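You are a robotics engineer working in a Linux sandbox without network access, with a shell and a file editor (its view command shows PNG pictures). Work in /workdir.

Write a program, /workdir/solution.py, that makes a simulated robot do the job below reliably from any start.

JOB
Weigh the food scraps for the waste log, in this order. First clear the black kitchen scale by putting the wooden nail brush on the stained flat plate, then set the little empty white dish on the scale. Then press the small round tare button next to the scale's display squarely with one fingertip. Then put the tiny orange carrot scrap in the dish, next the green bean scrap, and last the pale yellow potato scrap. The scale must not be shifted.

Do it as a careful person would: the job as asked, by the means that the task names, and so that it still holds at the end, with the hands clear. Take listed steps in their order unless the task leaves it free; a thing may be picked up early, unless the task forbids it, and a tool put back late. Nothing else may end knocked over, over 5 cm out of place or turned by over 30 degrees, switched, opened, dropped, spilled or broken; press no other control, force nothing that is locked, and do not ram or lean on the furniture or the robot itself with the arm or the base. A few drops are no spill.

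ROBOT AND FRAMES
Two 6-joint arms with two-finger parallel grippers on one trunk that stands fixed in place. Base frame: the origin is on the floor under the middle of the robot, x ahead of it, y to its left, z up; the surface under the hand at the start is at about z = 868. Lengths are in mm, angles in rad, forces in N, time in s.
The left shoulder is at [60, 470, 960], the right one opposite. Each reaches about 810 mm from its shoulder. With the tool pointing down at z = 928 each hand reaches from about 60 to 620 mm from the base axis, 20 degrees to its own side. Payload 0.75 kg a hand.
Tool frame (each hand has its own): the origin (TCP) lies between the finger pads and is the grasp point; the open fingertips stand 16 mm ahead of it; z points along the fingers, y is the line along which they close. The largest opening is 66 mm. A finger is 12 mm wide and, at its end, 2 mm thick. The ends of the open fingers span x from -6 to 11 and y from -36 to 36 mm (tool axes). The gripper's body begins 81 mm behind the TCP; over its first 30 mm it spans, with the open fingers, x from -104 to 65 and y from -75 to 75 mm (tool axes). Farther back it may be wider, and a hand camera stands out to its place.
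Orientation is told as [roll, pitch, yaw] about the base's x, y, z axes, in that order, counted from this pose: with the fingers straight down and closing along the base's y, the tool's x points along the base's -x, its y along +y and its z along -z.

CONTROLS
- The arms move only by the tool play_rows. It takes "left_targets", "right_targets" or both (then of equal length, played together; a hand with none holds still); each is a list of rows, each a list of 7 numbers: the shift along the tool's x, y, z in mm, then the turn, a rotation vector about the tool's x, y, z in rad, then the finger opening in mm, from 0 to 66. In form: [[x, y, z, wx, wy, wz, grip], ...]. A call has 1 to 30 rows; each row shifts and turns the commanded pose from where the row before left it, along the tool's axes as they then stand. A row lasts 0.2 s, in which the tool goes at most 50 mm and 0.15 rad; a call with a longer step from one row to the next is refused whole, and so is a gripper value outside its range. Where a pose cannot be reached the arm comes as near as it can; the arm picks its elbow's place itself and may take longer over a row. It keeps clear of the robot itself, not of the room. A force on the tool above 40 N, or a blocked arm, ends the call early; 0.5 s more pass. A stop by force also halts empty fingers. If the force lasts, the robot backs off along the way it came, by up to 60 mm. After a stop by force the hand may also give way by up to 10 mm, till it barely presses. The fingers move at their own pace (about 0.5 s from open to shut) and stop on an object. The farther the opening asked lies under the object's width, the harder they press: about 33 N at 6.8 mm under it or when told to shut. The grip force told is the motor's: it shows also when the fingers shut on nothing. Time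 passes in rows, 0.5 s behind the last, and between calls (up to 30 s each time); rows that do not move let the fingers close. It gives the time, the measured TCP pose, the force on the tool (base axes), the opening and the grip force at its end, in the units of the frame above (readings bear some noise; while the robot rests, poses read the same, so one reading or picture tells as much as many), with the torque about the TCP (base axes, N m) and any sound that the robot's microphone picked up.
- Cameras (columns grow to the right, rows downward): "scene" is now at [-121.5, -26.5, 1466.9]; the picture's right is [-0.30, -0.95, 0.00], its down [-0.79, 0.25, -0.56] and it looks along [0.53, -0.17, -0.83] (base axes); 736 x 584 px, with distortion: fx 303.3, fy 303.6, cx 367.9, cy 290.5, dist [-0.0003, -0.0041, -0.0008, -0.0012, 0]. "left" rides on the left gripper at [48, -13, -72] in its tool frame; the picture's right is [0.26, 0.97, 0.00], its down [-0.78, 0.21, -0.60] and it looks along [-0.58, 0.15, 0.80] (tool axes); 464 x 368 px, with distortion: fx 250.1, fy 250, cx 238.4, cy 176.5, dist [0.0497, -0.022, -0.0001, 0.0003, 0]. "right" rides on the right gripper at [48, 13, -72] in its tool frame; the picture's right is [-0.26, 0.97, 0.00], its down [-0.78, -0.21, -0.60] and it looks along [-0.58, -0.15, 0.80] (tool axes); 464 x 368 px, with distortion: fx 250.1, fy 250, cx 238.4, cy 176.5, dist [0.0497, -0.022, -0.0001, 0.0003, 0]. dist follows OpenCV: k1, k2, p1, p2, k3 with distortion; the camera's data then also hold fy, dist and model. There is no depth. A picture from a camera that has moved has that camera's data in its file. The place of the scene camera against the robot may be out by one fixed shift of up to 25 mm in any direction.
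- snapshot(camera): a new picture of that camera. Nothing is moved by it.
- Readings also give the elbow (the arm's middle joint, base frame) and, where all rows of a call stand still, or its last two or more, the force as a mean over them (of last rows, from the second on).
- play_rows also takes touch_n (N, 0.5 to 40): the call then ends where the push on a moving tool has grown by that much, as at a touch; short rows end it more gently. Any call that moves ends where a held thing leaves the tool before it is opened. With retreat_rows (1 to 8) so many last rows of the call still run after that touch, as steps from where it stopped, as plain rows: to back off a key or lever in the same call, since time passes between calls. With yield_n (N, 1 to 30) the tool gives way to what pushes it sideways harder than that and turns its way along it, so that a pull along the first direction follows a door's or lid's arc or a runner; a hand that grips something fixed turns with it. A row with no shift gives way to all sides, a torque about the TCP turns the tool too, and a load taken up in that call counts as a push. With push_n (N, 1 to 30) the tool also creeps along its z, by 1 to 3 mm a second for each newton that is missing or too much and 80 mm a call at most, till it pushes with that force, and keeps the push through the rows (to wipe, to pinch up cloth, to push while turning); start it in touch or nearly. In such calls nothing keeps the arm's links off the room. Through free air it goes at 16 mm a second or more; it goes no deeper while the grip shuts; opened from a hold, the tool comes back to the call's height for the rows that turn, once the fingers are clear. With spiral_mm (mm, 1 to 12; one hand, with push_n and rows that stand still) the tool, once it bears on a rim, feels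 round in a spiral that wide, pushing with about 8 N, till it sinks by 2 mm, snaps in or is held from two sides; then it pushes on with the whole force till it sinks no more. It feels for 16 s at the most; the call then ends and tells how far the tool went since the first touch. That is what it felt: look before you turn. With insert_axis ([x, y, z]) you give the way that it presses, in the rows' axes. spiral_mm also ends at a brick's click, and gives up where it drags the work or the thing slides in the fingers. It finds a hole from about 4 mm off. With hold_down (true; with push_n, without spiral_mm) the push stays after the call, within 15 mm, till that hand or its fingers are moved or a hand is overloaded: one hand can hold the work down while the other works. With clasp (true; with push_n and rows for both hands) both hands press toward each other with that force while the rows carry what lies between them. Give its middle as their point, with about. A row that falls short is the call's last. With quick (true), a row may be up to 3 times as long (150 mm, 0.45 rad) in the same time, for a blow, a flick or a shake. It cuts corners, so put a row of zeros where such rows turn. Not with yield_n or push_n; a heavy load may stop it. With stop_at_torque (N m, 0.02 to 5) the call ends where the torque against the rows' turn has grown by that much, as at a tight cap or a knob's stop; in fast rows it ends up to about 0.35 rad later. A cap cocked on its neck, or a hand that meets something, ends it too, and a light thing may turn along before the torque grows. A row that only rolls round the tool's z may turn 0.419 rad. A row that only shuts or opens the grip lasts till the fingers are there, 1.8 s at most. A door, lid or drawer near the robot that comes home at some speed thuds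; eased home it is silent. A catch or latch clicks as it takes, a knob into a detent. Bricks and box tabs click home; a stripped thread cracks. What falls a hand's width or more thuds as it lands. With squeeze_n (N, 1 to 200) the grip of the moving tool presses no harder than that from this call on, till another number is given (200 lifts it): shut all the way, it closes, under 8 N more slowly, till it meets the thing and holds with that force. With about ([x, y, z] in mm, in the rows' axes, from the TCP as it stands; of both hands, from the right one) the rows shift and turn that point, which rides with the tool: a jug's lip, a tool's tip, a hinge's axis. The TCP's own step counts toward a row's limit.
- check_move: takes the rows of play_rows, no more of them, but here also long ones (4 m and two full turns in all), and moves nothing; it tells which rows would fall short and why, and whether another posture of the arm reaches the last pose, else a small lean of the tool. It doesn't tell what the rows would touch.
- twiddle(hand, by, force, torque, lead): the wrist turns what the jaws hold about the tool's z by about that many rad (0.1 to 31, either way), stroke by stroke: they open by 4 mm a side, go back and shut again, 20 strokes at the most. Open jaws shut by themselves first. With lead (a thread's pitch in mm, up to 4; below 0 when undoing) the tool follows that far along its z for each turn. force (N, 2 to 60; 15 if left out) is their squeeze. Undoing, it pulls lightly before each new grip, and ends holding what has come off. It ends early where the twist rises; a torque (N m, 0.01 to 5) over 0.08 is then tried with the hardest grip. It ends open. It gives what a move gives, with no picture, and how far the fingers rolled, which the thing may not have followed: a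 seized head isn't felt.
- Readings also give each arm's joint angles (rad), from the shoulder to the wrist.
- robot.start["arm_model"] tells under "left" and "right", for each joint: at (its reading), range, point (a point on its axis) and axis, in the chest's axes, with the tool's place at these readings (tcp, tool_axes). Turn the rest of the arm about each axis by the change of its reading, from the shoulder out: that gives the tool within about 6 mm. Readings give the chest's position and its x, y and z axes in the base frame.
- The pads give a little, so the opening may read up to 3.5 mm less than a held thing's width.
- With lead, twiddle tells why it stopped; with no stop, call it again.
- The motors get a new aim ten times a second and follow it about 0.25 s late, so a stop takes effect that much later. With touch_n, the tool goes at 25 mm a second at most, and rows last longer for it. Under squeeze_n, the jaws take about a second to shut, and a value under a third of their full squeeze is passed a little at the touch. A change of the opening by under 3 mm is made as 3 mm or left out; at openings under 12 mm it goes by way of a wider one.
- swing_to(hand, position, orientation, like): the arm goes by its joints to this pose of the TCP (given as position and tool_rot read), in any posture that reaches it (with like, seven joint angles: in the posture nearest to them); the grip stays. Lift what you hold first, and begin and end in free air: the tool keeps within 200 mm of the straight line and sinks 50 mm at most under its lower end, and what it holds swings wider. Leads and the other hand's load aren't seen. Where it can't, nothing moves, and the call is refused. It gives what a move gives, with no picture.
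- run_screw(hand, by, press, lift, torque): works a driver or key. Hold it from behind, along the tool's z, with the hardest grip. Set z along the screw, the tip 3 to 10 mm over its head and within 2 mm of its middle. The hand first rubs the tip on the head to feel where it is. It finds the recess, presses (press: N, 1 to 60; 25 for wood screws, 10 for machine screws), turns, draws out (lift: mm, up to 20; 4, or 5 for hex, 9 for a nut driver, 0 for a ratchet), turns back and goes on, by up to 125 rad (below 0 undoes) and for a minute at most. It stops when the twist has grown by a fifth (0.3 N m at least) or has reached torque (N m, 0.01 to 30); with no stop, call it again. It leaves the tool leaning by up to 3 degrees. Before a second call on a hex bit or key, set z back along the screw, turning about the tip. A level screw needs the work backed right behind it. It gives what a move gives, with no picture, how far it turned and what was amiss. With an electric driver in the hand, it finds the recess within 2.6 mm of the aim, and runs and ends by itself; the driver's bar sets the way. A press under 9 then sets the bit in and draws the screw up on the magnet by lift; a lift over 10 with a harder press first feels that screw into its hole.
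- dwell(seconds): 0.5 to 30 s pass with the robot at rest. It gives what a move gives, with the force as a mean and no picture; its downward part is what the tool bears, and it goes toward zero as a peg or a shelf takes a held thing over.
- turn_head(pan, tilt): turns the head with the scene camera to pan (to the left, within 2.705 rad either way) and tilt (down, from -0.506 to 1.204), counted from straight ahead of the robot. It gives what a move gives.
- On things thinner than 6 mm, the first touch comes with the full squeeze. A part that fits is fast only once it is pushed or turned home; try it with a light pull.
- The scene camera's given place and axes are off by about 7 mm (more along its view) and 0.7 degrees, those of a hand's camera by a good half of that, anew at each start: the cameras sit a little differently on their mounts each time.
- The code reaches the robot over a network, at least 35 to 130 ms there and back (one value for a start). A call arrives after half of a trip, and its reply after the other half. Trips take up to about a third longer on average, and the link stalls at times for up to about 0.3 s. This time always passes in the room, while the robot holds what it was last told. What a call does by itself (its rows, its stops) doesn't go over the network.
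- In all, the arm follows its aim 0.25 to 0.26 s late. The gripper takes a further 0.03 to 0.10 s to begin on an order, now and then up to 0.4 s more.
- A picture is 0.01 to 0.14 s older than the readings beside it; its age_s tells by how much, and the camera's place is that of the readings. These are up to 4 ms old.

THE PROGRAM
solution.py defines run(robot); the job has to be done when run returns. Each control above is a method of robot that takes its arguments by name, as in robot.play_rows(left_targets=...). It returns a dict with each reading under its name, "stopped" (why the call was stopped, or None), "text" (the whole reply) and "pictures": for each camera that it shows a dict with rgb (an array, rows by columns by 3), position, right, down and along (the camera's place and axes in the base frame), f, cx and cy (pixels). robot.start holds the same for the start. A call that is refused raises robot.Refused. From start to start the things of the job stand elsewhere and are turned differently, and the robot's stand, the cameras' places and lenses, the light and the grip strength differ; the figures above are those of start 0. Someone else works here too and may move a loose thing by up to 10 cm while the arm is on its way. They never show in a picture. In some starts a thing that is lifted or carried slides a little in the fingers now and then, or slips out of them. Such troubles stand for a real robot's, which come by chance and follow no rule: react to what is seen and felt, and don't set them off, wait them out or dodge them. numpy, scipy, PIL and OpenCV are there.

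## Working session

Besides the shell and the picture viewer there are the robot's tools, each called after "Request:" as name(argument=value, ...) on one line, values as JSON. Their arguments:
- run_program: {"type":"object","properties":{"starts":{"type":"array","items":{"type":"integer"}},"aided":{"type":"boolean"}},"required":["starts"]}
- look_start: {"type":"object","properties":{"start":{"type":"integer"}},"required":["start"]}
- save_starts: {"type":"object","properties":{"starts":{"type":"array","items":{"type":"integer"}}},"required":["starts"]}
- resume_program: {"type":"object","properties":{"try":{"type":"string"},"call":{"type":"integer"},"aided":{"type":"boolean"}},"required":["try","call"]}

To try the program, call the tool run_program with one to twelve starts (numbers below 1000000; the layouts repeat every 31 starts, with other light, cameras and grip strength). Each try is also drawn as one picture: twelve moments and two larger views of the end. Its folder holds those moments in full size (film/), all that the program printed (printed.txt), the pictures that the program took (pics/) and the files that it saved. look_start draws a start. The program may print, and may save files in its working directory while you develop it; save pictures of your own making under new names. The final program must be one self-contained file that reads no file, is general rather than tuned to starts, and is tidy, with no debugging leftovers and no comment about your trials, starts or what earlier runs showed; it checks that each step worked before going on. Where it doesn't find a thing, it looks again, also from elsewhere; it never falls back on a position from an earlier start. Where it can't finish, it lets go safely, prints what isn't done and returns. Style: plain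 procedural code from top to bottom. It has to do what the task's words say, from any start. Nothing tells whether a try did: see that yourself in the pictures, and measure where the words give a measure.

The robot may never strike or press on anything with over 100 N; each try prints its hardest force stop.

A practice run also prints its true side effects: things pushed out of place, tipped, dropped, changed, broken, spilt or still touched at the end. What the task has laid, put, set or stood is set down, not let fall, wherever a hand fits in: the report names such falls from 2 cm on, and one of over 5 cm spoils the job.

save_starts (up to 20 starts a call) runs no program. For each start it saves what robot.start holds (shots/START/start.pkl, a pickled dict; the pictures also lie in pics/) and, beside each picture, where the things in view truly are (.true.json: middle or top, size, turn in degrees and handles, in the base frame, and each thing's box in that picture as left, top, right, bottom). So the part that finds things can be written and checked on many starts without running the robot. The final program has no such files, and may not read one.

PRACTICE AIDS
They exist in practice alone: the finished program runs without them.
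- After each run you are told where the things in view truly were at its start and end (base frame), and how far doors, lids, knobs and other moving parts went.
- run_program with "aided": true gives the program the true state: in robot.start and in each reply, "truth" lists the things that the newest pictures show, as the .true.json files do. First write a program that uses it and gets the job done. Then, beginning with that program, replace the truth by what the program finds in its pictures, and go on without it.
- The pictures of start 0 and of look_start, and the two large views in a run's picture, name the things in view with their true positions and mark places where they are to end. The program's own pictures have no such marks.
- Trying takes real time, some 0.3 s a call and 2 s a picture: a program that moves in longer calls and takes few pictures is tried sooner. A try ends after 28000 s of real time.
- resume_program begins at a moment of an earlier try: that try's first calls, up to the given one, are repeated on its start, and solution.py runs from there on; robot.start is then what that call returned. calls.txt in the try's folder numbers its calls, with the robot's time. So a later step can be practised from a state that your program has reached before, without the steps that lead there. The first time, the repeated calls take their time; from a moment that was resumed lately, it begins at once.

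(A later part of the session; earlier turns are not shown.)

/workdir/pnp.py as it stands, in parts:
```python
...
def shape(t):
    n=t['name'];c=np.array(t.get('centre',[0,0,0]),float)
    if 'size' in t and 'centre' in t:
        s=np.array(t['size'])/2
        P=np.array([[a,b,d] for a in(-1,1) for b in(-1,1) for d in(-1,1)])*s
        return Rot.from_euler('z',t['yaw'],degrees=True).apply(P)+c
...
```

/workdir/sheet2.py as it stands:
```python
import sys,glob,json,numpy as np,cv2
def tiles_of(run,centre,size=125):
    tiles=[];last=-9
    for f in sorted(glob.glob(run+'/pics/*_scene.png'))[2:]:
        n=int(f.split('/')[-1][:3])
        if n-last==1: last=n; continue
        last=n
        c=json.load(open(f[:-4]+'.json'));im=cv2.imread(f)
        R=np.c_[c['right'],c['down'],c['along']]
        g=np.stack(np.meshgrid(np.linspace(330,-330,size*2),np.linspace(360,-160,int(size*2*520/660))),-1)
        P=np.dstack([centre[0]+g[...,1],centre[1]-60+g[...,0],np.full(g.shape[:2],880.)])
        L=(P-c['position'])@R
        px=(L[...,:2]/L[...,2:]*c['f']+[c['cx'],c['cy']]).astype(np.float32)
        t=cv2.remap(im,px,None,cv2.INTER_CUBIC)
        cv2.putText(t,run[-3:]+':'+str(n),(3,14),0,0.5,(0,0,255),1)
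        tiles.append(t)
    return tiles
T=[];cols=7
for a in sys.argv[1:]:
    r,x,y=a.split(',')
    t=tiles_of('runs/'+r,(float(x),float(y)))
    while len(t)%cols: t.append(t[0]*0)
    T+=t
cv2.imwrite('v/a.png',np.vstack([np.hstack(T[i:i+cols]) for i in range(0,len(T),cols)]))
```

View /workdir/v/a.png

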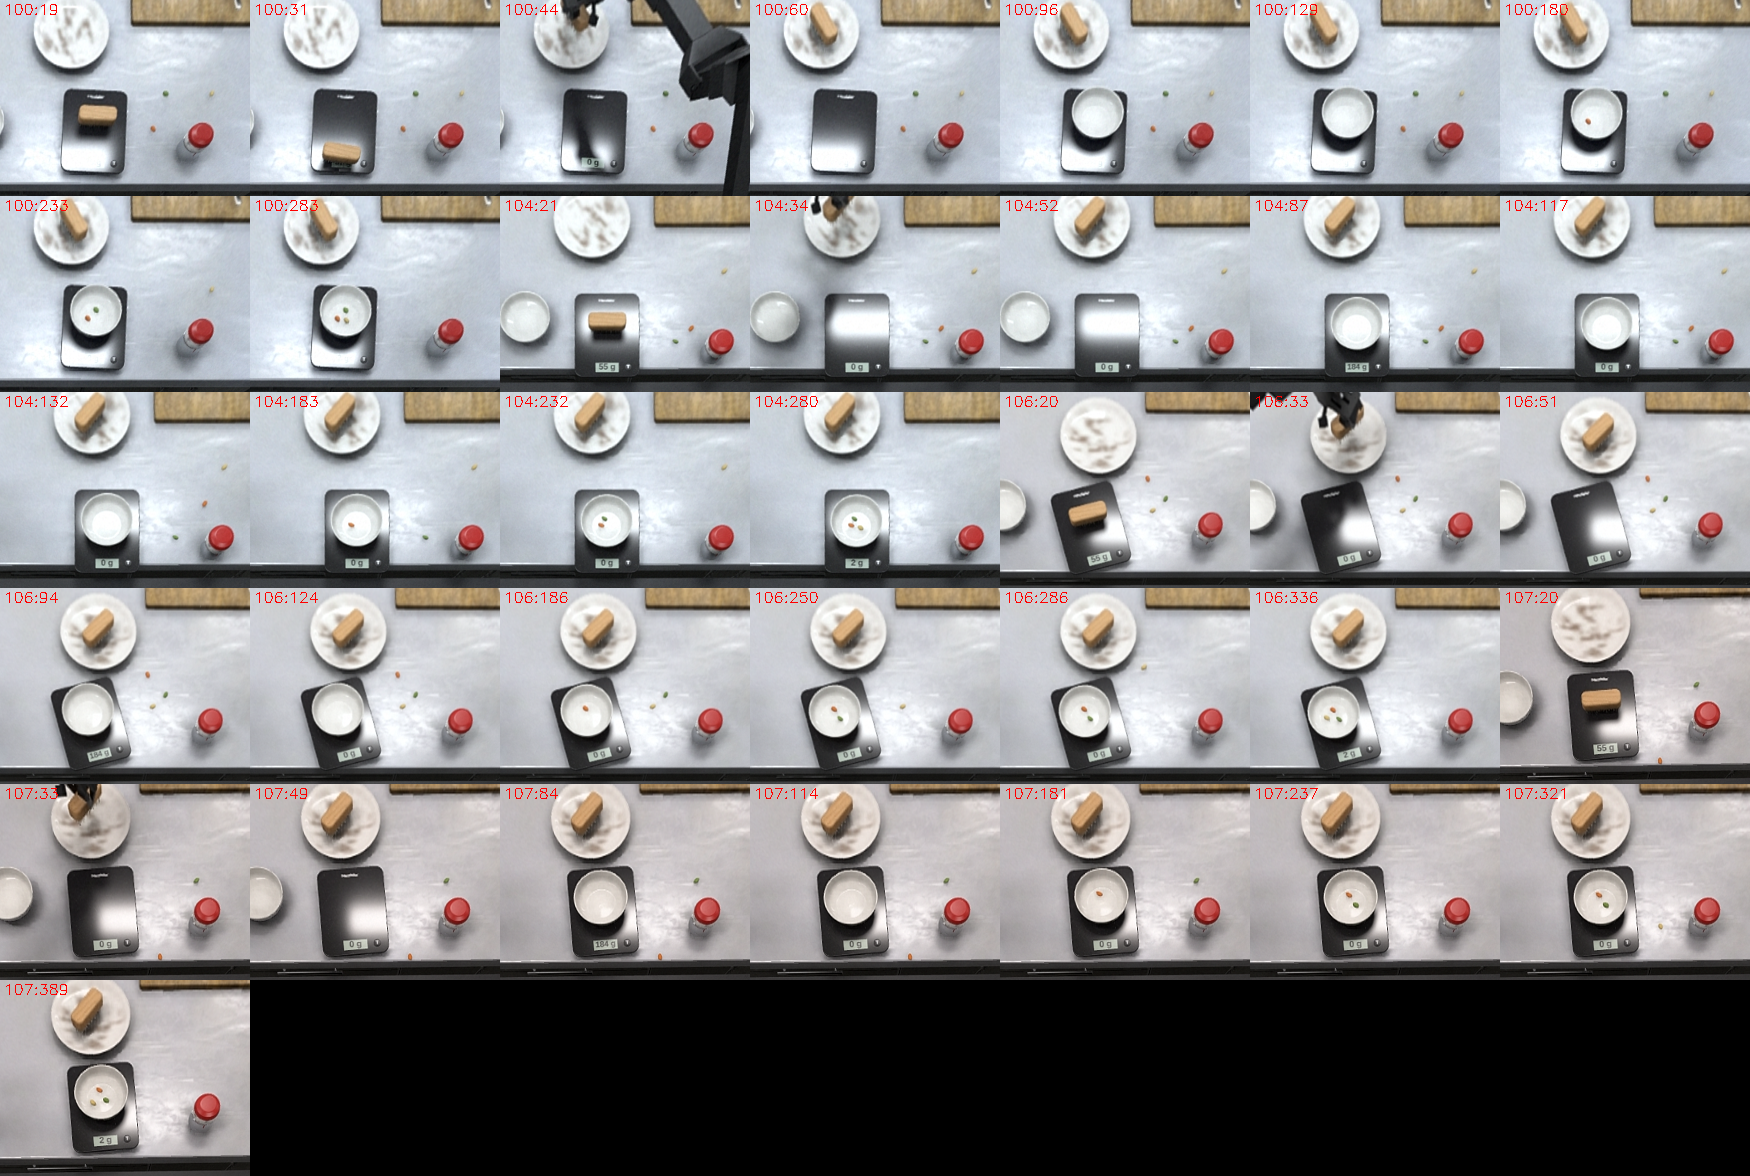

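Request:
run_program(starts=[112,113,114,115,116,117,118,119,120,121,122,123], aided=false)

```text
start 112: the program ran to its end; ended at 404 s after 272 calls; force stops 0; side effects: none; picture: runs/031_start112/film.png
truly, at the start (base frame, mm): nail brush middle [348.0, 35.0, 903.0], turned -90.0 degrees; used plate middle [628.0, 92.0, 878.0], turned -127.0 degrees; tablet dish middle [354.0, 329.0, 883.0], turned -114.0 degrees; kitchen scale pan top [348.0, 35.0, 886.0], turned -90.0 degrees; kitchen scale tare button middle [244.0, -20.0, 887.0], slid to -0.0 (shut 0.0, open 2.0); carrot scrap middle [244.0, -174.0, 871.0], turned -27.0 degrees; bean scrap middle [380.0, -213.0, 871.0], turned -59.0 degrees; potato scrap middle [451.0, -308.0, 871.0], turned -49.0 degrees; kitchen scale middle [330.0, 35.0, 877.0], turned -90.0 degrees; dial middle [290.0, -245.0, 916.0], turned to 0.0 degrees (shut 0.0, open 355.0); kitchen timer middle [290.0, -245.0, 885.0], turned -90.0 degrees
truly, at the end (base frame, mm): nail brush middle [628.0, 97.0, 891.0], turned -34.0 degrees; used plate middle [628.0, 92.0, 878.0], turned -127.0 degrees; tablet dish middle [347.0, 37.0, 901.0], turned -144.0 degrees; kitchen scale pan top [348.0, 35.0, 886.0], turned -90.0 degrees; kitchen scale tare button middle [244.0, -20.0, 887.0], slid to -0.0 (shut 0.0, open 2.0); carrot scrap middle [366.0, 46.0, 897.0], turned 67.0 degrees; bean scrap middle [341.0, 29.0, 897.0], turned -126.0 degrees; potato scrap middle [346.0, 52.0, 897.0], turned 66.0 degrees; kitchen scale middle [330.0, 35.0, 877.0], turned -90.0 degrees; dial middle [290.0, -245.0, 916.0], turned to 0.0 degrees (shut 0.0, open 355.0); kitchen timer middle [290.0, -245.0, 885.0], turned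 -90.0 degrees
truly, parts that move: kitchen scale tare button slides from 0 (shut) to 2 (open) mm: -0 at the start, -0 to 2 on the way, -0 at the end; dial turns from 0 (shut) to 355 (open) degrees: 0 at the start, 0 to 0 on the way, 0 at the end; top bench drawer unit drawer slides from 0 (shut) to 475 (open) mm: 0 at the start, 0 to 0 on the way, 0 at the end; second bench drawer unit drawer slides from 0 (shut) to 475 (open) mm: 0 at the start, 0 to 0 on the way, 0 at the end; red stop button slides from 0 (shut) to 4 (open) mm: -0 at the start, -0 to -0 on the way, -0 at the end; green wash button slides from 0 (shut) to 4 (open) mm: -0 at the start, -0 to -0 on the way, -0 at the end; belt switch turns from 0 (shut) to 50 (open) degrees: 0 at the start, 0 to 0 on the way, 0 at the end; left bench cupboard door turns from 0 (shut) to 108 (open) degrees: 0 at the start, 0 to 0 on the way, 0 at the end
Done: the brush is on the plate, the scale is tared and the three scraps are in the dish.

start 113: the program ran to its end; ended at 405 s after 284 calls; force stops 0; side effects: none; picture: runs/031_start113/film.png
truly, at the start (base frame, mm): nail brush middle [354.0, 56.0, 903.0], turned -96.0 degrees; used plate middle [647.0, 77.0, 878.0], turned -163.0 degrees; tablet dish middle [367.0, 299.0, 883.0], turned 126.0 degrees; kitchen scale pan top [354.0, 56.0, 886.0], turned -96.0 degrees; kitchen scale tare button middle [245.0, 12.0, 887.0], slid to -0.0 (shut 0.0, open 2.0); carrot scrap middle [346.0, -166.0, 871.0], turned 143.0 degrees; bean scrap middle [334.0, -115.0, 871.0], turned -129.0 degrees; potato scrap middle [427.0, -238.0, 871.0], turned -133.0 degrees; kitchen scale middle [336.0, 58.0, 877.0], turned -96.0 degrees; dial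 middle [290.0, -232.0, 916.0], turned to 0.0 degrees (shut 0.0, open 355.0); kitchen timer middle [290.0, -232.0, 885.0], turned -90.0 degrees; top bench drawer unit drawer middle [468.0, 200.0, 744.0], slid to 0.0 (shut 0.0, open 475.0)
truly, at the end (base frame, mm): nail brush middle [635.0, 85.0, 891.0], turned -35.0 degrees; used plate middle [647.0, 77.0, 878.0], turned -163.0 degrees; tablet dish middle [353.0, 49.0, 901.0], turned 96.0 degrees; kitchen scale pan top [354.0, 56.0, 886.0], turned -96.0 degrees; kitchen scale tare button middle [245.0, 12.0, 887.0], slid to -0.0 (shut 0.0, open 2.0); carrot scrap middle [374.0, 59.0, 897.0], turned 152.0 degrees; bean scrap middle [347.0, 42.0, 897.0], turned -122.0 degrees; potato scrap middle [347.0, 70.0, 897.0], turned -118.0 degrees; kitchen scale middle [336.0, 58.0, 877.0], turned -96.0 degrees; dial middle [290.0, -232.0, 916.0], turned to 0.0 degrees (shut 0.0, open 355.0); kitchen timer middle [290.0, -232.0, 885.0], turned -90.0 degrees
truly, parts that move: kitchen scale tare button slides from 0 (shut) to 2 (open) mm: -0 at the start, -0 to 2 on the way, -0 at the end; dial turns from 0 (shut) to 355 (open) degrees: 0 at the start, 0 to 0 on the way, 0 at the end; top bench drawer unit drawer slides from 0 (shut) to 475 (open) mm: 0 at the start, 0 to 0 on the way, 0 at the end; second bench drawer unit drawer slides from 0 (shut) to 475 (open) mm: 0 at the start, 0 to 0 on the way, 0 at the end; red stop button slides from 0 (shut) to 4 (open) mm: -0 at the start, -0 to -0 on the way, -0 at the end; green wash button slides from 0 (shut) to 4 (open) mm: -0 at the start, -0 to -0 on the way, -0 at the end; belt switch turns from 0 (shut) to 50 (open) degrees: 0 at the start, 0 to 0 on the way, 0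 at the end; main switch turns from 0 (shut) to 90 (open) degrees: 0 at the start, 0 to 0 on the way, 0 at the end
Done: the brush is on the plate, the scale is tared and the three scraps are in the dish.

start 114: the program ran to its end; ended at 433 s after 272 calls; force stops 0; side effects: none; picture: runs/031_start114/film.png
truly, at the start (base frame, mm): nail brush middle [348.0, 29.0, 903.0], turned -90.0 degrees; used plate middle [630.0, 119.0, 878.0], turned -15.0 degrees; tablet dish middle [359.0, 296.0, 883.0], turned 67.0 degrees; kitchen scale pan top [348.0, 29.0, 886.0], turned -90.0 degrees; kitchen scale tare button middle [244.0, -26.0, 887.0], slid to -0.0 (shut 0.0, open 2.0); carrot scrap middle [233.0, -227.0, 871.0], turned -177.0 degrees; bean scrap middle [383.0, -270.0, 871.0], turned 115.0 degrees; potato scrap middle [385.0, -88.0, 871.0], turned 11.0 degrees; kitchen scale middle [330.0, 29.0, 877.0], turned -90.0 degrees; dial middle [290.0, -251.0, 916.0], turned to 0.0 degrees (shut 0.0, open 355.0); kitchen timer middle [290.0, -251.0, 885.0], turned -90.0 degrees; top bench drawer unit drawer middle [468.0, 300.0, 744.0], slid to 0.0 (shut 0.0, open 475.0)
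truly, at the end (base frame, mm): nail brush middle [631.0, 123.0, 891.0], turned -31.0 degrees; used plate middle [630.0, 119.0, 878.0], turned -15.0 degrees; tablet dish middle [342.0, 41.0, 901.0], turned 29.0 degrees; kitchen scale pan top [348.0, 29.0, 886.0], turned -90.0 degrees; kitchen scale tare button middle [244.0, -26.0, 887.0], slid to -0.0 (shut 0.0, open 2.0); carrot scrap middle [360.0, 42.0, 897.0], turned -121.0 degrees; bean scrap middle [340.0, 30.0, 897.0], turned 155.0 degrees; potato scrap middle [338.0, 61.0, 897.0], turned 55.0 degrees; kitchen scale middle [330.0, 29.0, 877.0], turned -90.0 degrees; dial middle [290.0, -251.0, 916.0], turned to 0.0 degrees (shut 0.0, open 355.0); kitchen timer middle [290.0, -251.0, 885.0], turned -90.0 degrees
truly, parts that move: kitchen scale tare button slides from 0 (shut) to 2 (open) mm: -0 at the start, -0 to 2 on the way, -0 at the end; dial turns from 0 (shut) to 355 (open) degrees: 0 at the start, 0 to 0 on the way, 0 at the end; top bench drawer unit drawer slides from 0 (shut) to 475 (open) mm: 0 at the start, 0 to 0 on the way, 0 at the end; second bench drawer unit drawer slides from 0 (shut) to 475 (open) mm: 0 at the start, 0 to 0 on the way, 0 at the end; red stop button slides from 0 (shut) to 4 (open) mm: -0 at the start, -0 to -0 on the way, -0 at the end; green wash button slides from 0 (shut) to 4 (open) mm: -0 at the start, -0 to -0 on the way, -0 at the end; belt switch turns from 0 (shut) to 50 (open) degrees: 0 at the start, 0 to 0 on the way, 0 at the end; left bench cupboard door turns from 0 (shut) to 108 (open) degrees: 0 at the start, 0 to 0 on the way, 0 at the end
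Done: the brush is on the plate, the scale is tared and the three scraps are in the dish.

start 115: the program ran to its end; ended at 427 s after 289 calls; force stops 0; side effects: none; picture: runs/031_start115/film.png
truly, at the start (base frame, mm): nail brush middle [380.0, 15.0, 903.0], turned -95.0 degrees; used plate middle [600.0, -9.0, 878.0], turned -90.0 degrees; tablet dish middle [422.0, 218.0, 883.0], turned -149.0 degrees; kitchen scale pan top [380.0, 15.0, 886.0], turned -95.0 degrees; kitchen scale tare button middle [272.0, -31.0, 887.0], slid to -0.0 (shut 0.0, open 2.0); carrot scrap middle [285.0, -198.0, 871.0], turned -67.0 degrees; bean scrap middle [427.0, -280.0, 871.0], turned -160.0 degrees; potato scrap middle [392.0, -244.0, 871.0], turned 59.0 degrees; kitchen scale middle [362.0, 17.0, 877.0], turned -95.0 degrees; dial middle [340.0, -289.0, 916.0], turned to 0.0 degrees (shut 0.0, open 355.0); kitchen timer middle [340.0, -289.0, 885.0], turned -90.0 degrees; top bench drawer unit drawer middle [518.0, 150.0, 744.0], slid to 0.0 (shut 0.0, open 475.0)
truly, at the end (base frame, mm): nail brush middle [588.0, -4.0, 891.0], turned -138.0 degrees; used plate middle [600.0, -9.0, 878.0], turned -90.0 degrees; tablet dish middle [382.0, 18.0, 901.0], turned -165.0 degrees; kitchen scale pan top [380.0, 16.0, 886.0], turned -95.0 degrees; kitchen scale tare button middle [272.0, -31.0, 887.0], slid to -0.0 (shut 0.0, open 2.0); carrot scrap middle [403.0, 26.0, 897.0], turned -121.0 degrees; bean scrap middle [376.0, 7.0, 897.0], turned -121.0 degrees; potato scrap middle [380.0, 40.0, 897.0], turned 50.0 degrees; kitchen scale middle [362.0, 17.0, 877.0], turned -95.0 degrees; dial middle [340.0, -289.0, 916.0], turned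 to 0.0 degrees (shut 0.0, open 355.0); kitchen timer middle [340.0, -289.0, 885.0], turned -90.0 degrees
truly, parts that move: kitchen scale tare button slides from 0 (shut) to 2 (open) mm: -0 at the start, -0 to 2 on the way, -0 at the end; dial turns from 0 (shut) to 355 (open) degrees: 0 at the start, 0 to 0 on the way, 0 at the end; top bench drawer unit drawer slides from 0 (shut) to 475 (open) mm: 0 at the start, 0 to 0 on the way, 0 at the end; second bench drawer unit drawer slides from 0 (shut) to 475 (open) mm: 0 at the start, 0 to 0 on the way, 0 at the end; red stop button slides from 0 (shut) to 4 (open) mm: -0 at the start, -0 to -0 on the way, -0 at the end; green wash button slides from 0 (shut) to 4 (open) mm: -0 at the start, -0 to -0 on the way, -0 at the end; left bench cupboard door turns from 0 (shut) to 108 (open) degrees: 0 at the start, 0 to 0 on the way, 0 at the end
Done: the brush is on the plate, the scale is tared and the three scraps are in the dish.

start 116: the program ran to its end; ended at 366 s after 249 calls; force stops 0; side effects: none; picture: runs/031_start116/film.png
truly, at the start (base frame, mm): nail brush middle [315.0, -99.0, 903.0], turned -86.0 degrees; used plate middle [583.0, -85.0, 878.0], turned 177.0 degrees; tablet dish middle [416.0, 121.0, 883.0], turned -158.0 degrees; kitchen scale pan top [315.0, -99.0, 886.0], turned -86.0 degrees; kitchen scale tare button middle [215.0, -161.0, 887.0], slid to -0.0 (shut 0.0, open 2.0); carrot scrap middle [371.0, -311.0, 871.0], turned 129.0 degrees; bean scrap middle [413.0, -293.0, 871.0], turned -28.0 degrees; potato scrap middle [443.0, -405.0, 871.0], turned -124.0 degrees; kitchen scale middle [297.0, -100.0, 877.0], turned -86.0 degrees; dial middle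 [290.0, -385.0, 916.0], turned to 0.0 degrees (shut 0.0, open 355.0); kitchen timer middle [290.0, -385.0, 885.0], turned -90.0 degrees; top bench drawer unit drawer middle [468.0, 150.0, 744.0], slid to 0.0 (shut 0.0, open 475.0)
truly, at the end (base frame, mm): nail brush middle [583.0, -94.0, 891.0], turned -144.0 degrees; used plate middle [583.0, -85.0, 878.0], turned 177.0 degrees; tablet dish middle [305.0, -92.0, 901.0], turned -177.0 degrees; kitchen scale pan top [315.0, -99.0, 886.0], turned -86.0 degrees; kitchen scale tare button middle [215.0, -161.0, 887.0], slid to -0.0 (shut 0.0, open 2.0); carrot scrap middle [302.0, -76.0, 897.0], turned -121.0 degrees; potato scrap middle [301.0, -106.0, 897.0], turned -126.0 degrees; kitchen scale middle [297.0, -100.0, 877.0], turned -86.0 degrees; dial middle [290.0, -385.0, 916.0], turned to 0.0 degrees (shut 0.0, open 355.0); kitchen timer middle [290.0, -385.0, 885.0], turned -90.0 degrees
truly, parts that move: kitchen scale tare button slides from 0 (shut) to 2 (open) mm: -0 at the start, -0 to 2 on the way, -0 at the end; dial turns from 0 (shut) to 355 (open) degrees: 0 at the start, 0 to 0 on the way, 0 at the end; top bench drawer unit drawer slides from 0 (shut) to 475 (open) mm: 0 at the start, 0 to 0 on the way, 0 at the end; second bench drawer unit drawer slides from 0 (shut) to 475 (open) mm: 0 at the start, 0 to 0 on the way, 0 at the end; red stop button slides from 0 (shut) to 4 (open) mm: -0 at the start, -0 to -0 on the way, -0 at the end; green wash button slides from 0 (shut) to 4 (open) mm: -0 at the start, -0 to -0 on the way, -0 at the end; left bench cupboard door turns from 0 (shut) to 108 (open) degrees: 0 at the start, 0 to 0 on the way, 0 at the end
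The scale has shifted by 11 mm.
Done: the brush is on the plate, the scale is tared and the three scraps are in the dish.

start 117: the program ran to its end; ended at 433 s after 308 calls; force stops 0; side effects: none; picture: runs/031_start117/film.png
truly, at the start (base frame, mm): nail brush middle [361.0, 98.0, 903.0], turned -84.0 degrees; used plate middle [589.0, 88.0, 878.0], turned -83.0 degrees; tablet dish middle [370.0, 319.0, 883.0], turned 156.0 degrees; kitchen scale pan top [361.0, 98.0, 886.0], turned -84.0 degrees; kitchen scale tare button middle [263.0, 33.0, 887.0], slid to -0.0 (shut 0.0, open 2.0); carrot scrap middle [409.0, -36.0, 871.0], turned -99.0 degrees; bean scrap middle [409.0, -206.0, 871.0], turned 59.0 degrees; kitchen scale middle [343.0, 96.0, 877.0], turned -84.0 degrees; dial middle [290.0, -204.0, 916.0], turned to 0.0 degrees (shut 0.0, open 355.0); kitchen timer middle [290.0, -204.0, 885.0], turned -90.0 degrees; top bench drawer unit drawer middle [468.0, 200.0, 744.0], slid to 0.0 (shut 0.0, open 475.0)
truly, at the end (base frame, mm): nail brush middle [595.0, 97.0, 891.0], turned -36.0 degrees; used plate middle [589.0, 88.0, 878.0], turned -83.0 degrees; tablet dish middle [366.0, 102.0, 901.0], turned 135.0 degrees; kitchen scale pan top [361.0, 98.0, 886.0], turned -84.0 degrees; kitchen scale tare button middle [263.0, 33.0, 887.0], slid to -0.0 (shut 0.0, open 2.0); carrot scrap middle [381.0, 109.0, 897.0], turned -130.0 degrees; bean scrap middle [366.0, 91.0, 897.0], turned 65.0 degrees; potato scrap middle [357.0, 114.0, 897.0], turned 152.0 degrees; kitchen scale middle [343.0, 96.0, 877.0], turned -84.0 degrees; dial middle [290.0, -204.0, 916.0], turned to 0.0 degrees (shut 0.0, open 355.0);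 kitchen timer middle [290.0, -204.0, 885.0], turned -90.0 degrees
truly, parts that move: kitchen scale tare button slides from 0 (shut) to 2 (open) mm: -0 at the start, -0 to 2 on the way, -0 at the end; dial turns from 0 (shut) to 355 (open) degrees: 0 at the start, 0 to 0 on the way, 0 at the end; top bench drawer unit drawer slides from 0 (shut) to 475 (open) mm: 0 at the start, 0 to 0 on the way, 0 at the end; second bench drawer unit drawer slides from 0 (shut) to 475 (open) mm: 0 at the start, 0 to 0 on the way, 0 at the end; red stop button slides from 0 (shut) to 4 (open) mm: -0 at the start, -0 to -0 on the way, -0 at the end; green wash button slides from 0 (shut) to 4 (open) mm: -0 at the start, -0 to -0 on the way, -0 at the end; belt switch turns from 0 (shut) to 50 (open) degrees: 0 at the start, 0 to 0 on the way, 0 at the end; main switch turns from 0 (shut) to 90 (open) degrees: 0 at the start, 0 to 0 on the way, 0 at the end
Done: the brush is on the plate, the scale is tared and the three scraps are in the dish.

start 118: the program ran to its end; ended at 583 s after 361 calls; force stops 0; side effects: none; picture: runs/031_start118/film.png
truly, at the start (base frame, mm): nail brush middle [395.0, -25.0, 903.0], turned -90.0 degrees; used plate middle [649.0, 67.0, 878.0], turned 67.0 degrees; tablet dish middle [400.0, 282.0, 883.0], turned 113.0 degrees; kitchen scale pan top [395.0, -25.0, 886.0], turned -90.0 degrees; kitchen scale tare button middle [291.0, -80.0, 887.0], slid to -0.0 (shut 0.0, open 2.0); carrot scrap middle [455.0, -277.0, 871.0], turned -160.0 degrees; bean scrap middle [427.0, -239.0, 871.0], turned -39.0 degrees; potato scrap middle [484.0, -200.0, 871.0], turned 79.0 degrees; kitchen scale middle [377.0,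 -25.0, 877.0], turned -90.0 degrees; dial middle [340.0, -294.0, 916.0], turned to 0.0 degrees (shut 0.0, open 355.0); kitchen timer middle [340.0, -294.0, 885.0], turned -90.0 degrees; top bench drawer unit drawer middle [518.0, 250.0, 744.0], slid to 0.0 (shut 0.0, open 475.0)
truly, at the end (base frame, mm): nail brush middle [633.0, 77.0, 891.0], turned -36.0 degrees; used plate middle [649.0, 67.0, 878.0], turned 67.0 degrees; tablet dish middle [393.0, -22.0, 901.0], turned 94.0 degrees; kitchen scale pan top [395.0, -25.0, 886.0], turned -90.0 degrees; kitchen scale tare button middle [291.0, -80.0, 887.0], slid to -0.0 (shut 0.0, open 2.0); carrot scrap middle [385.0, -1.0, 897.0], turned -122.0 degrees; bean scrap middle [408.0, -19.0, 897.0], turned 56.0 degrees; potato scrap middle [383.0, -34.0, 897.0], turned -114.0 degrees; kitchen scale middle [377.0, -25.0, 877.0], turned -90.0 degrees; dial middle [340.0, -294.0, 916.0], turned to 0.0 degrees (shut 0.0, open 355.0); kitchen timer middle [340.0, -294.0, 885.0], turned -90.0 degrees
truly, parts that move: kitchen scale tare button slides from 0 (shut) to 2 (open) mm: -0 at the start, -0 to 2 on the way, -0 at the end; dial turns from 0 (shut) to 355 (open) degrees: 0 at the start, 0 to 0 on the way, 0 at the end; top bench drawer unit drawer slides from 0 (shut) to 475 (open) mm: 0 at the start, 0 to 0 on the way, 0 at the end; second bench drawer unit drawer slides from 0 (shut) to 475 (open) mm: 0 at the start, 0 to 0 on the way, 0 at the end; red stop button slides from 0 (shut) to 4 (open) mm: -0 at the start, -0 to -0 on the way, -0 at the end; green wash button slides from 0 (shut) to 4 (open) mm: -0 at the start, -0 to -0 on the way, -0 at the end; belt switch turns from 0 (shut) to 50 (open) degrees: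 0 at the start, 0 to 0 on the way, 0 at the end; left bench cupboard door turns from 0 (shut) to 108 (open) degrees: 0 at the start, 0 to 0 on the way, 0 at the end
Done: the brush is on the plate, the scale is tared and the three scraps are in the dish.

start 119: the program ran to its end; ended at 436 s after 304 calls; force stops 0; side effects: none; picture: runs/031_start119/film.png
truly, at the start (base frame, mm): nail brush middle [398.0, 209.0, 903.0], turned -90.0 degrees; used plate middle [632.0, 244.0, 878.0], turned -94.0 degrees; tablet dish middle [398.0, 389.0, 883.0], turned -13.0 degrees; kitchen scale pan top [398.0, 209.0, 886.0], turned -90.0 degrees; kitchen scale tare button middle [294.0, 154.0, 887.0], slid to -0.0 (shut 0.0, open 2.0); carrot scrap middle [378.0, 101.0, 871.0], turned 131.0 degrees; kitchen scale middle [380.0, 209.0, 877.0], turned -90.0 degrees
truly, at the end (base frame, mm): nail brush middle [636.0, 245.0, 891.0], turned -21.0 degrees; used plate middle [632.0, 244.0, 878.0], turned -94.0 degrees; tablet dish middle [394.0, 206.0, 901.0], turned -38.0 degrees; kitchen scale pan top [398.0, 209.0, 886.0], turned -90.0 degrees; kitchen scale tare button middle [294.0, 154.0, 887.0], slid to -0.0 (shut 0.0, open 2.0); carrot scrap middle [410.0, 213.0, 897.0], turned 158.0 degrees; bean scrap middle [371.0, 204.0, 897.0], turned -117.0 degrees; potato scrap middle [376.0, 223.0, 897.0], turned 139.0 degrees; kitchen scale middle [380.0, 209.0, 877.0], turned -90.0 degrees
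truly, parts that move: kitchen scale tare button slides from 0 (shut) to 2 (open) mm: -0 at the start, -0 to 2 on the way, -0 at the end; top bench drawer unit drawer slides from 0 (shut) to 475 (open) mm: 0 at the start, 0 to 0 on the way, 0 at the end; second bench drawer unit drawer slides from 0 (shut) to 475 (open) mm: 0 at the start, 0 to 0 on the way, 0 at the end; red stop button slides from 0 (shut) to 4 (open) mm: -0 at the start, -0 to -0 on the way, -0 at the end; green wash button slides from 0 (shut) to 4 (open) mm: -0 at the start, -0 to -0 on the way, -0 at the end; belt switch turns from 0 (shut) to 50 (open) degrees: 0 at the start, 0 to 0 on the way, 0 at the end; dial turns from 0 (shut) to 355 (open) degrees: 0 at the start, 0 to 0 on the way, 0 at the end; main switch turns from 0 (shut) to 90 (open) degrees: 0 at the start, 0 to 0 on the way, 0 at the end
Done: the brush is on the plate, the scale is tared and the three scraps are in the dish.

start 120: the program ran to its end; ended at 392 s after 257 calls; force stops 0; side effects: none; picture: runs/031_start120/film.png
truly, at the start (base frame, mm): nail brush middle [300.0, 41.0, 903.0], turned -94.0 degrees; used plate middle [597.0, 110.0, 878.0], turned -60.0 degrees; tablet dish middle [311.0, 342.0, 883.0], turned -79.0 degrees; kitchen scale pan top [300.0, 41.0, 886.0], turned -94.0 degrees; kitchen scale tare button middle [193.0, -7.0, 887.0], slid to -0.0 (shut 0.0, open 2.0); carrot scrap middle [420.0, -186.0, 871.0], turned -108.0 degrees; bean scrap middle [421.0, -116.0, 871.0], turned 38.0 degrees; potato scrap middle [394.0, -76.0, 871.0], turned -152.0 degrees; kitchen scale middle [282.0, 42.0, 877.0], turned -94.0 degrees; dial middle [290.0, -216.0, 916.0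], turned to 0.0 degrees (shut 0.0, open 355.0); kitchen timer middle [290.0, -216.0, 885.0], turned -90.0 degrees; top bench drawer unit drawer middle [468.0, 300.0, 744.0], slid to 0.0 (shut 0.0, open 475.0)
truly, at the end (base frame, mm): nail brush middle [601.0, 114.0, 891.0], turned -34.0 degrees; used plate middle [597.0, 110.0, 878.0], turned -60.0 degrees; tablet dish middle [297.0, 44.0, 901.0], turned -114.0 degrees; kitchen scale pan top [300.0, 41.0, 886.0], turned -94.0 degrees; kitchen scale tare button middle [193.0, -7.0, 887.0], slid to -0.0 (shut 0.0, open 2.0); carrot scrap middle [312.0, 48.0, 897.0], turned -24.0 degrees; bean scrap middle [290.0, 33.0, 897.0], turned 64.0 degrees; potato scrap middle [291.0, 66.0, 897.0], turned 160.0 degrees; kitchen scale middle [282.0, 42.0, 877.0], turned -94.0 degrees; dial middle [290.0, -216.0, 916.0], turned to 0.0 degrees (shut 0.0, open 355.0); kitchen timer middle [290.0, -216.0, 885.0], turned -90.0 degrees
truly, parts that move: kitchen scale tare button slides from 0 (shut) to 2 (open) mm: -0 at the start, -0 to 2 on the way, -0 at the end; dial turns from 0 (shut) to 355 (open) degrees: 0 at the start, 0 to 0 on the way, 0 at the end; top bench drawer unit drawer slides from 0 (shut) to 475 (open) mm: 0 at the start, 0 to 0 on the way, 0 at the end; second bench drawer unit drawer slides from 0 (shut) to 475 (open) mm: 0 at the start, 0 to 0 on the way, 0 at the end; red stop button slides from 0 (shut) to 4 (open) mm: -0 at the start, -0 to -0 on the way, -0 at the end; green wash button slides from 0 (shut) to 4 (open) mm: -0 at the start, -0 to -0 on the way, -0 at the end; belt switch turns from 0 (shut) to 50 (open) degrees: 0 at the start, 0 to 0 on the way, 0 at the end; left bench cupboard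 door turns from 0 (shut) to 108 (open) degrees: 0 at the start, 0 to 0 on the way, 0 at the end
Done: the brush is on the plate, the scale is tared and the three scraps are in the dish.

start 121: the program ran to its end; ended at 370 s after 248 calls; force stops 0; side effects: none; picture: runs/031_start121/film.png
truly, at the start (base frame, mm): nail brush middle [348.0, 79.0, 903.0], turned -90.0 degrees; used plate middle [615.0, 94.0, 878.0], turned 179.0 degrees; tablet dish middle [369.0, 253.0, 883.0], turned 82.0 degrees; kitchen scale pan top [348.0, 79.0, 886.0], turned -90.0 degrees; kitchen scale tare button middle [244.0, 24.0, 887.0], slid to -0.0 (shut 0.0, open 2.0); carrot scrap middle [294.0, -127.0, 871.0], turned 83.0 degrees; bean scrap middle [382.0, -83.0, 871.0], turned -11.0 degrees; potato scrap middle [378.0, -250.0, 871.0], turned 7.0 degrees; kitchen scale middle [330.0, 79.0, 877.0], turned -90.0 degrees; dial middle [290.0, -201.0, 916.0], turned to 0.0 degrees (shut 0.0, open 355.0); kitchen timer middle [290.0, -201.0, 885.0], turned -90.0 degrees; top bench drawer unit drawer middle [468.0, 200.0, 744.0], slid to 0.0 (shut 0.0, open 475.0)
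truly, at the end (base frame, mm): nail brush middle [611.0, 99.0, 891.0], turned -35.0 degrees; used plate middle [615.0, 94.0, 878.0], turned 179.0 degrees; tablet dish middle [357.0, 72.0, 901.0], turned 63.0 degrees; kitchen scale pan top [348.0, 79.0, 886.0], turned -90.0 degrees; kitchen scale tare button middle [244.0, 24.0, 887.0], slid to -0.0 (shut 0.0, open 2.0); carrot scrap middle [371.0, 81.0, 897.0], turned 79.0 degrees; bean scrap middle [349.0, 65.0, 897.0], turned 72.0 degrees; potato scrap middle [352.0, 106.0, 897.0], turned 85.0 degrees; kitchen scale middle [330.0, 79.0, 877.0], turned -90.0 degrees; dial middle [290.0, -201.0, 916.0], turned to 0.0 degrees (shut 0.0, open 355.0); kitchen timer middle [290.0, -201.0, 885.0], turned -90.0 degrees
truly, parts that move: kitchen scale tare button slides from 0 (shut) to 2 (open) mm: -0 at the start, -0 to 2 on the way, -0 at the end; dial turns from 0 (shut) to 355 (open) degrees: 0 at the start, 0 to 0 on the way, 0 at the end; top bench drawer unit drawer slides from 0 (shut) to 475 (open) mm: 0 at the start, 0 to 0 on the way, 0 at the end; second bench drawer unit drawer slides from 0 (shut) to 475 (open) mm: 0 at the start, 0 to 0 on the way, 0 at the end; red stop button slides from 0 (shut) to 4 (open) mm: -0 at the start, -0 to -0 on the way, -0 at the end; green wash button slides from 0 (shut) to 4 (open) mm: -0 at the start, -0 to -0 on the way, -0 at the end; belt switch turns from 0 (shut) to 50 (open) degrees: 0 at the start, 0 to 0 on the way, 0 at the end; main switch turns from 0 (shut) to 90 (open) degrees: 0 at the start, 0 to 0 on the way, 0 at the end
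Done: the brush is on the plate, the scale is tared and the three scraps are in the dish.

start 122: the program ran to its end; ended at 450 s after 327 calls; force stops 0; side effects: none; picture: runs/031_start122/film.png
truly, at the start (base frame, mm): nail brush middle [415.0, -50.0, 903.0], turned -90.0 degrees; used plate middle [658.0, -48.0, 878.0], turned 84.0 degrees; tablet dish middle [491.0, 174.0, 883.0], turned -19.0 degrees; kitchen scale pan top [415.0, -50.0, 886.0], turned -90.0 degrees; kitchen scale tare button middle [311.0, -105.0, 887.0], slid to -0.0 (shut 0.0, open 2.0); carrot scrap middle [403.0, -261.0, 871.0], turned 5.0 degrees; bean scrap middle [368.0, -164.0, 871.0], turned 22.0 degrees; potato scrap middle [540.0, -296.0, 871.0], turned -152.0 degrees; kitchen scale middle [397.0, -50.0, 877.0], turned -90.0 degrees; dial middle [357.0, -330.0, 916.0], turned to 0.0 degrees (shut 0.0, open 355.0); kitchen timer middle [357.0, -330.0, 885.0], turned -90.0 degrees
truly, at the end (base frame, mm): nail brush middle [647.0, -56.0, 891.0], turned -143.0 degrees; used plate middle [658.0, -48.0, 878.0], turned 84.0 degrees; tablet dish middle [421.0, -40.0, 901.0], turned -44.0 degrees; kitchen scale pan top [415.0, -50.0, 886.0], turned -90.0 degrees; kitchen scale tare button middle [311.0, -105.0, 887.0], slid to -0.0 (shut 0.0, open 2.0); bean scrap middle [436.0, -40.0, 897.0], turned -47.0 degrees; potato scrap middle [413.0, -50.0, 897.0], turned -132.0 degrees; kitchen scale middle [397.0, -50.0, 877.0], turned -90.0 degrees; dial middle [357.0, -330.0, 916.0], turned to 0.0 degrees (shut 0.0, open 355.0); kitchen timer middle [357.0, -330.0, 885.0], turned -90.0 degrees
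truly, parts that move: kitchen scale tare button slides from 0 (shut) to 2 (open) mm: -0 at the start, -0 to 2 on the way, -0 at the end; dial turns from 0 (shut) to 355 (open) degrees: 0 at the start, 0 to 0 on the way, 0 at the end; top bench drawer unit drawer slides from 0 (shut) to 475 (open) mm: 0 at the start, 0 to 0 on the way, 0 at the end; second bench drawer unit drawer slides from 0 (shut) to 475 (open) mm: 0 at the start, 0 to 0 on the way, 0 at the end; red stop button slides from 0 (shut) to 4 (open) mm: -0 at the start, -0 to -0 on the way, -0 at the end; green wash button slides from 0 (shut) to 4 (open) mm: -0 at the start, -0 to -0 on the way, -0 at the end; belt switch turns from 0 (shut) to 50 (open) degrees: 0 at the start, 0 to 0 on the way, 0 at the end; left bench cupboard door turns from 0 (shut) to 108 (open) degrees: 0 at the start, 0 to 0 on the way, 0 at the end
Done: the brush is on the plate, the scale is tared and the three scraps are in the dish.

start 123: the program ran to its end; ended at 385 s after 263 calls; force stops 0; side effects: none; picture: runs/031_start123/film.png
truly, at the start (base frame, mm): nail brush middle [320.0, -8.0, 903.0], turned -76.0 degrees; used plate middle [550.0, 23.0, 878.0], turned 3.0 degrees; tablet dish middle [325.0, 232.0, 883.0], turned 42.0 degrees; kitchen scale pan top [320.0, -8.0, 886.0], turned -76.0 degrees; kitchen scale tare button middle [232.0, -86.0, 887.0], slid to -0.0 (shut 0.0, open 2.0); carrot scrap middle [298.0, -179.0, 871.0], turned -161.0 degrees; bean scrap middle [464.0, -237.0, 871.0], turned 2.0 degrees; potato scrap middle [318.0, -142.0, 871.0], turned 85.0 degrees; kitchen scale middle [303.0, -12.0, 877.0], turned -76.0 degrees; dial middle [261.0, -280.0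, 916.0], turned to 0.0 degrees (shut 0.0, open 355.0); kitchen timer middle [261.0, -280.0, 885.0], turned -90.0 degrees; top bench drawer unit drawer middle [468.0, 200.0, 744.0], slid to 0.0 (shut 0.0, open 475.0)
truly, at the end (base frame, mm): nail brush middle [551.0, 33.0, 891.0], turned -43.0 degrees; used plate middle [550.0, 23.0, 878.0], turned 3.0 degrees; tablet dish middle [317.0, 1.0, 901.0], turned 25.0 degrees; kitchen scale pan top [321.0, -8.0, 886.0], turned -76.0 degrees; kitchen scale tare button middle [233.0, -86.0, 887.0], slid to -0.0 (shut 0.0, open 2.0); carrot scrap middle [312.0, 20.0, 897.0], turned -118.0 degrees; bean scrap middle [337.0, 5.0, 897.0], turned 59.0 degrees; potato scrap middle [307.0, -10.0, 897.0], turned 57.0 degrees; kitchen scale middle [303.0, -12.0, 877.0], turned -76.0 degrees; dial middle [261.0, -280.0, 916.0], turned to 0.0 degrees (shut 0.0, open 355.0); kitchen timer middle [261.0, -280.0, 885.0], turned -90.0 degrees
truly, parts that move: kitchen scale tare button slides from 0 (shut) to 2 (open) mm: -0 at the start, -0 to 2 on the way, -0 at the end; dial turns from 0 (shut) to 355 (open) degrees: 0 at the start, 0 to 0 on the way, 0 at the end; top bench drawer unit drawer slides from 0 (shut) to 475 (open) mm: 0 at the start, 0 to 0 on the way, 0 at the end; second bench drawer unit drawer slides from 0 (shut) to 475 (open) mm: 0 at the start, 0 to 0 on the way, 0 at the end; red stop button slides from 0 (shut) to 4 (open) mm: -0 at the start, -0 to -0 on the way, -0 at the end; green wash button slides from 0 (shut) to 4 (open) mm: -0 at the start, -0 to -0 on the way, -0 at the end; belt switch turns from 0 (shut) to 50 (open) degrees: 0 at the start, 0 to 0 on the way, 0 at the end; left bench cupboard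 door turns from 0 (shut) to 108 (open) degrees: 0 at the start, 0 to 0 on the way, 0 at the end
Done: the brush is on the plate, the scale is tared and the three scraps are in the dish.
```

```bash
cd /workdir && python3 sheet2.py 031_start116,297,-100 031_start122,397,-50 031_start118,377,-25 && python3 - <<'EOF'
import cv2,numpy as np,glob
im=cv2.imread('v/a.png');h=196
t=[im[i*h:(i+1)*h,j*250:(j+1)*250] for i in range(im.shape[0]//h) for j in range(7)]
t=[x for x in t if x.mean()>5]
for r in ('116','122'):
    f=[f for f in sorted(glob.glob(f'runs/031_start{r}/pics/*.png')) if 'scene' not in f][-1]
    x=cv2.resize(cv2.imread(f),(250,196),interpolation=cv2.INTER_AREA);cv2.putText(x,r+' last hand',(3,14),0,0.5,(0,0,255),1);t.append(x)
while len(t)%7:t.append(t[0]*0)
cv2.imwrite('v/a.png',np.vstack([np.hstack(t[i:i+7]) for i in range(0,len(t),7)]))
EOF
for r in runs/031_start*; do echo ${r: -3} $(ls $r/pics/*_scene.png | sed 's/.*\/\([0-9]*\)_scene.png/\1/' | tr '\n' ' '); done
```

```text
112 000 005 020 021 033 055 056 057 096 125 126 127 188 189 190 255 256 257 303 304 305
113 000 005 020 021 033 050 051 052 094 126 127 128 200 201 202 263 264 265 314 315 316
114 000 005 020 021 033 054 055 056 069 078 113 141 142 143 190 191 192 253 254 255 302 303 304
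115 000 005 020 021 033 051 052 053 099 128 129 130 176 177 178 227 228 229 274 275 319 320 321
116 000 005 020 021 033 055 056 057 101 129 130 131 178 179 180 227 228 229 278 279 280
117 000 005 019 020 032 056 057 058 071 111 138 139 140 219 220 221 266 267 268 339 340 341
118 000 005 020 027 039 056 063 070 105 134 135 136 184 185 186 232 233 234 266 267 281 282 332 344 345 384
119 000 005 022 023 039 040 052 072 073 074 083 118 146 147 148 197 198 199 276 277 278 336 337 338
120 000 005 020 021 033 050 051 052 089 120 121 122 135 136 184 185 186 234 235 236 286 287 288
121 000 005 020 021 033 048 049 050 091 123 124 125 172 173 174 223 224 225 277 278 279
122 000 006 021 022 034 052 053 054 067 107 136 137 138 240 241 242 304 305 306 360 361 362
123 000 005 020 021 033 055 056 057 098 128 129 130 181 182 183 244 245 246 293 294 295
```

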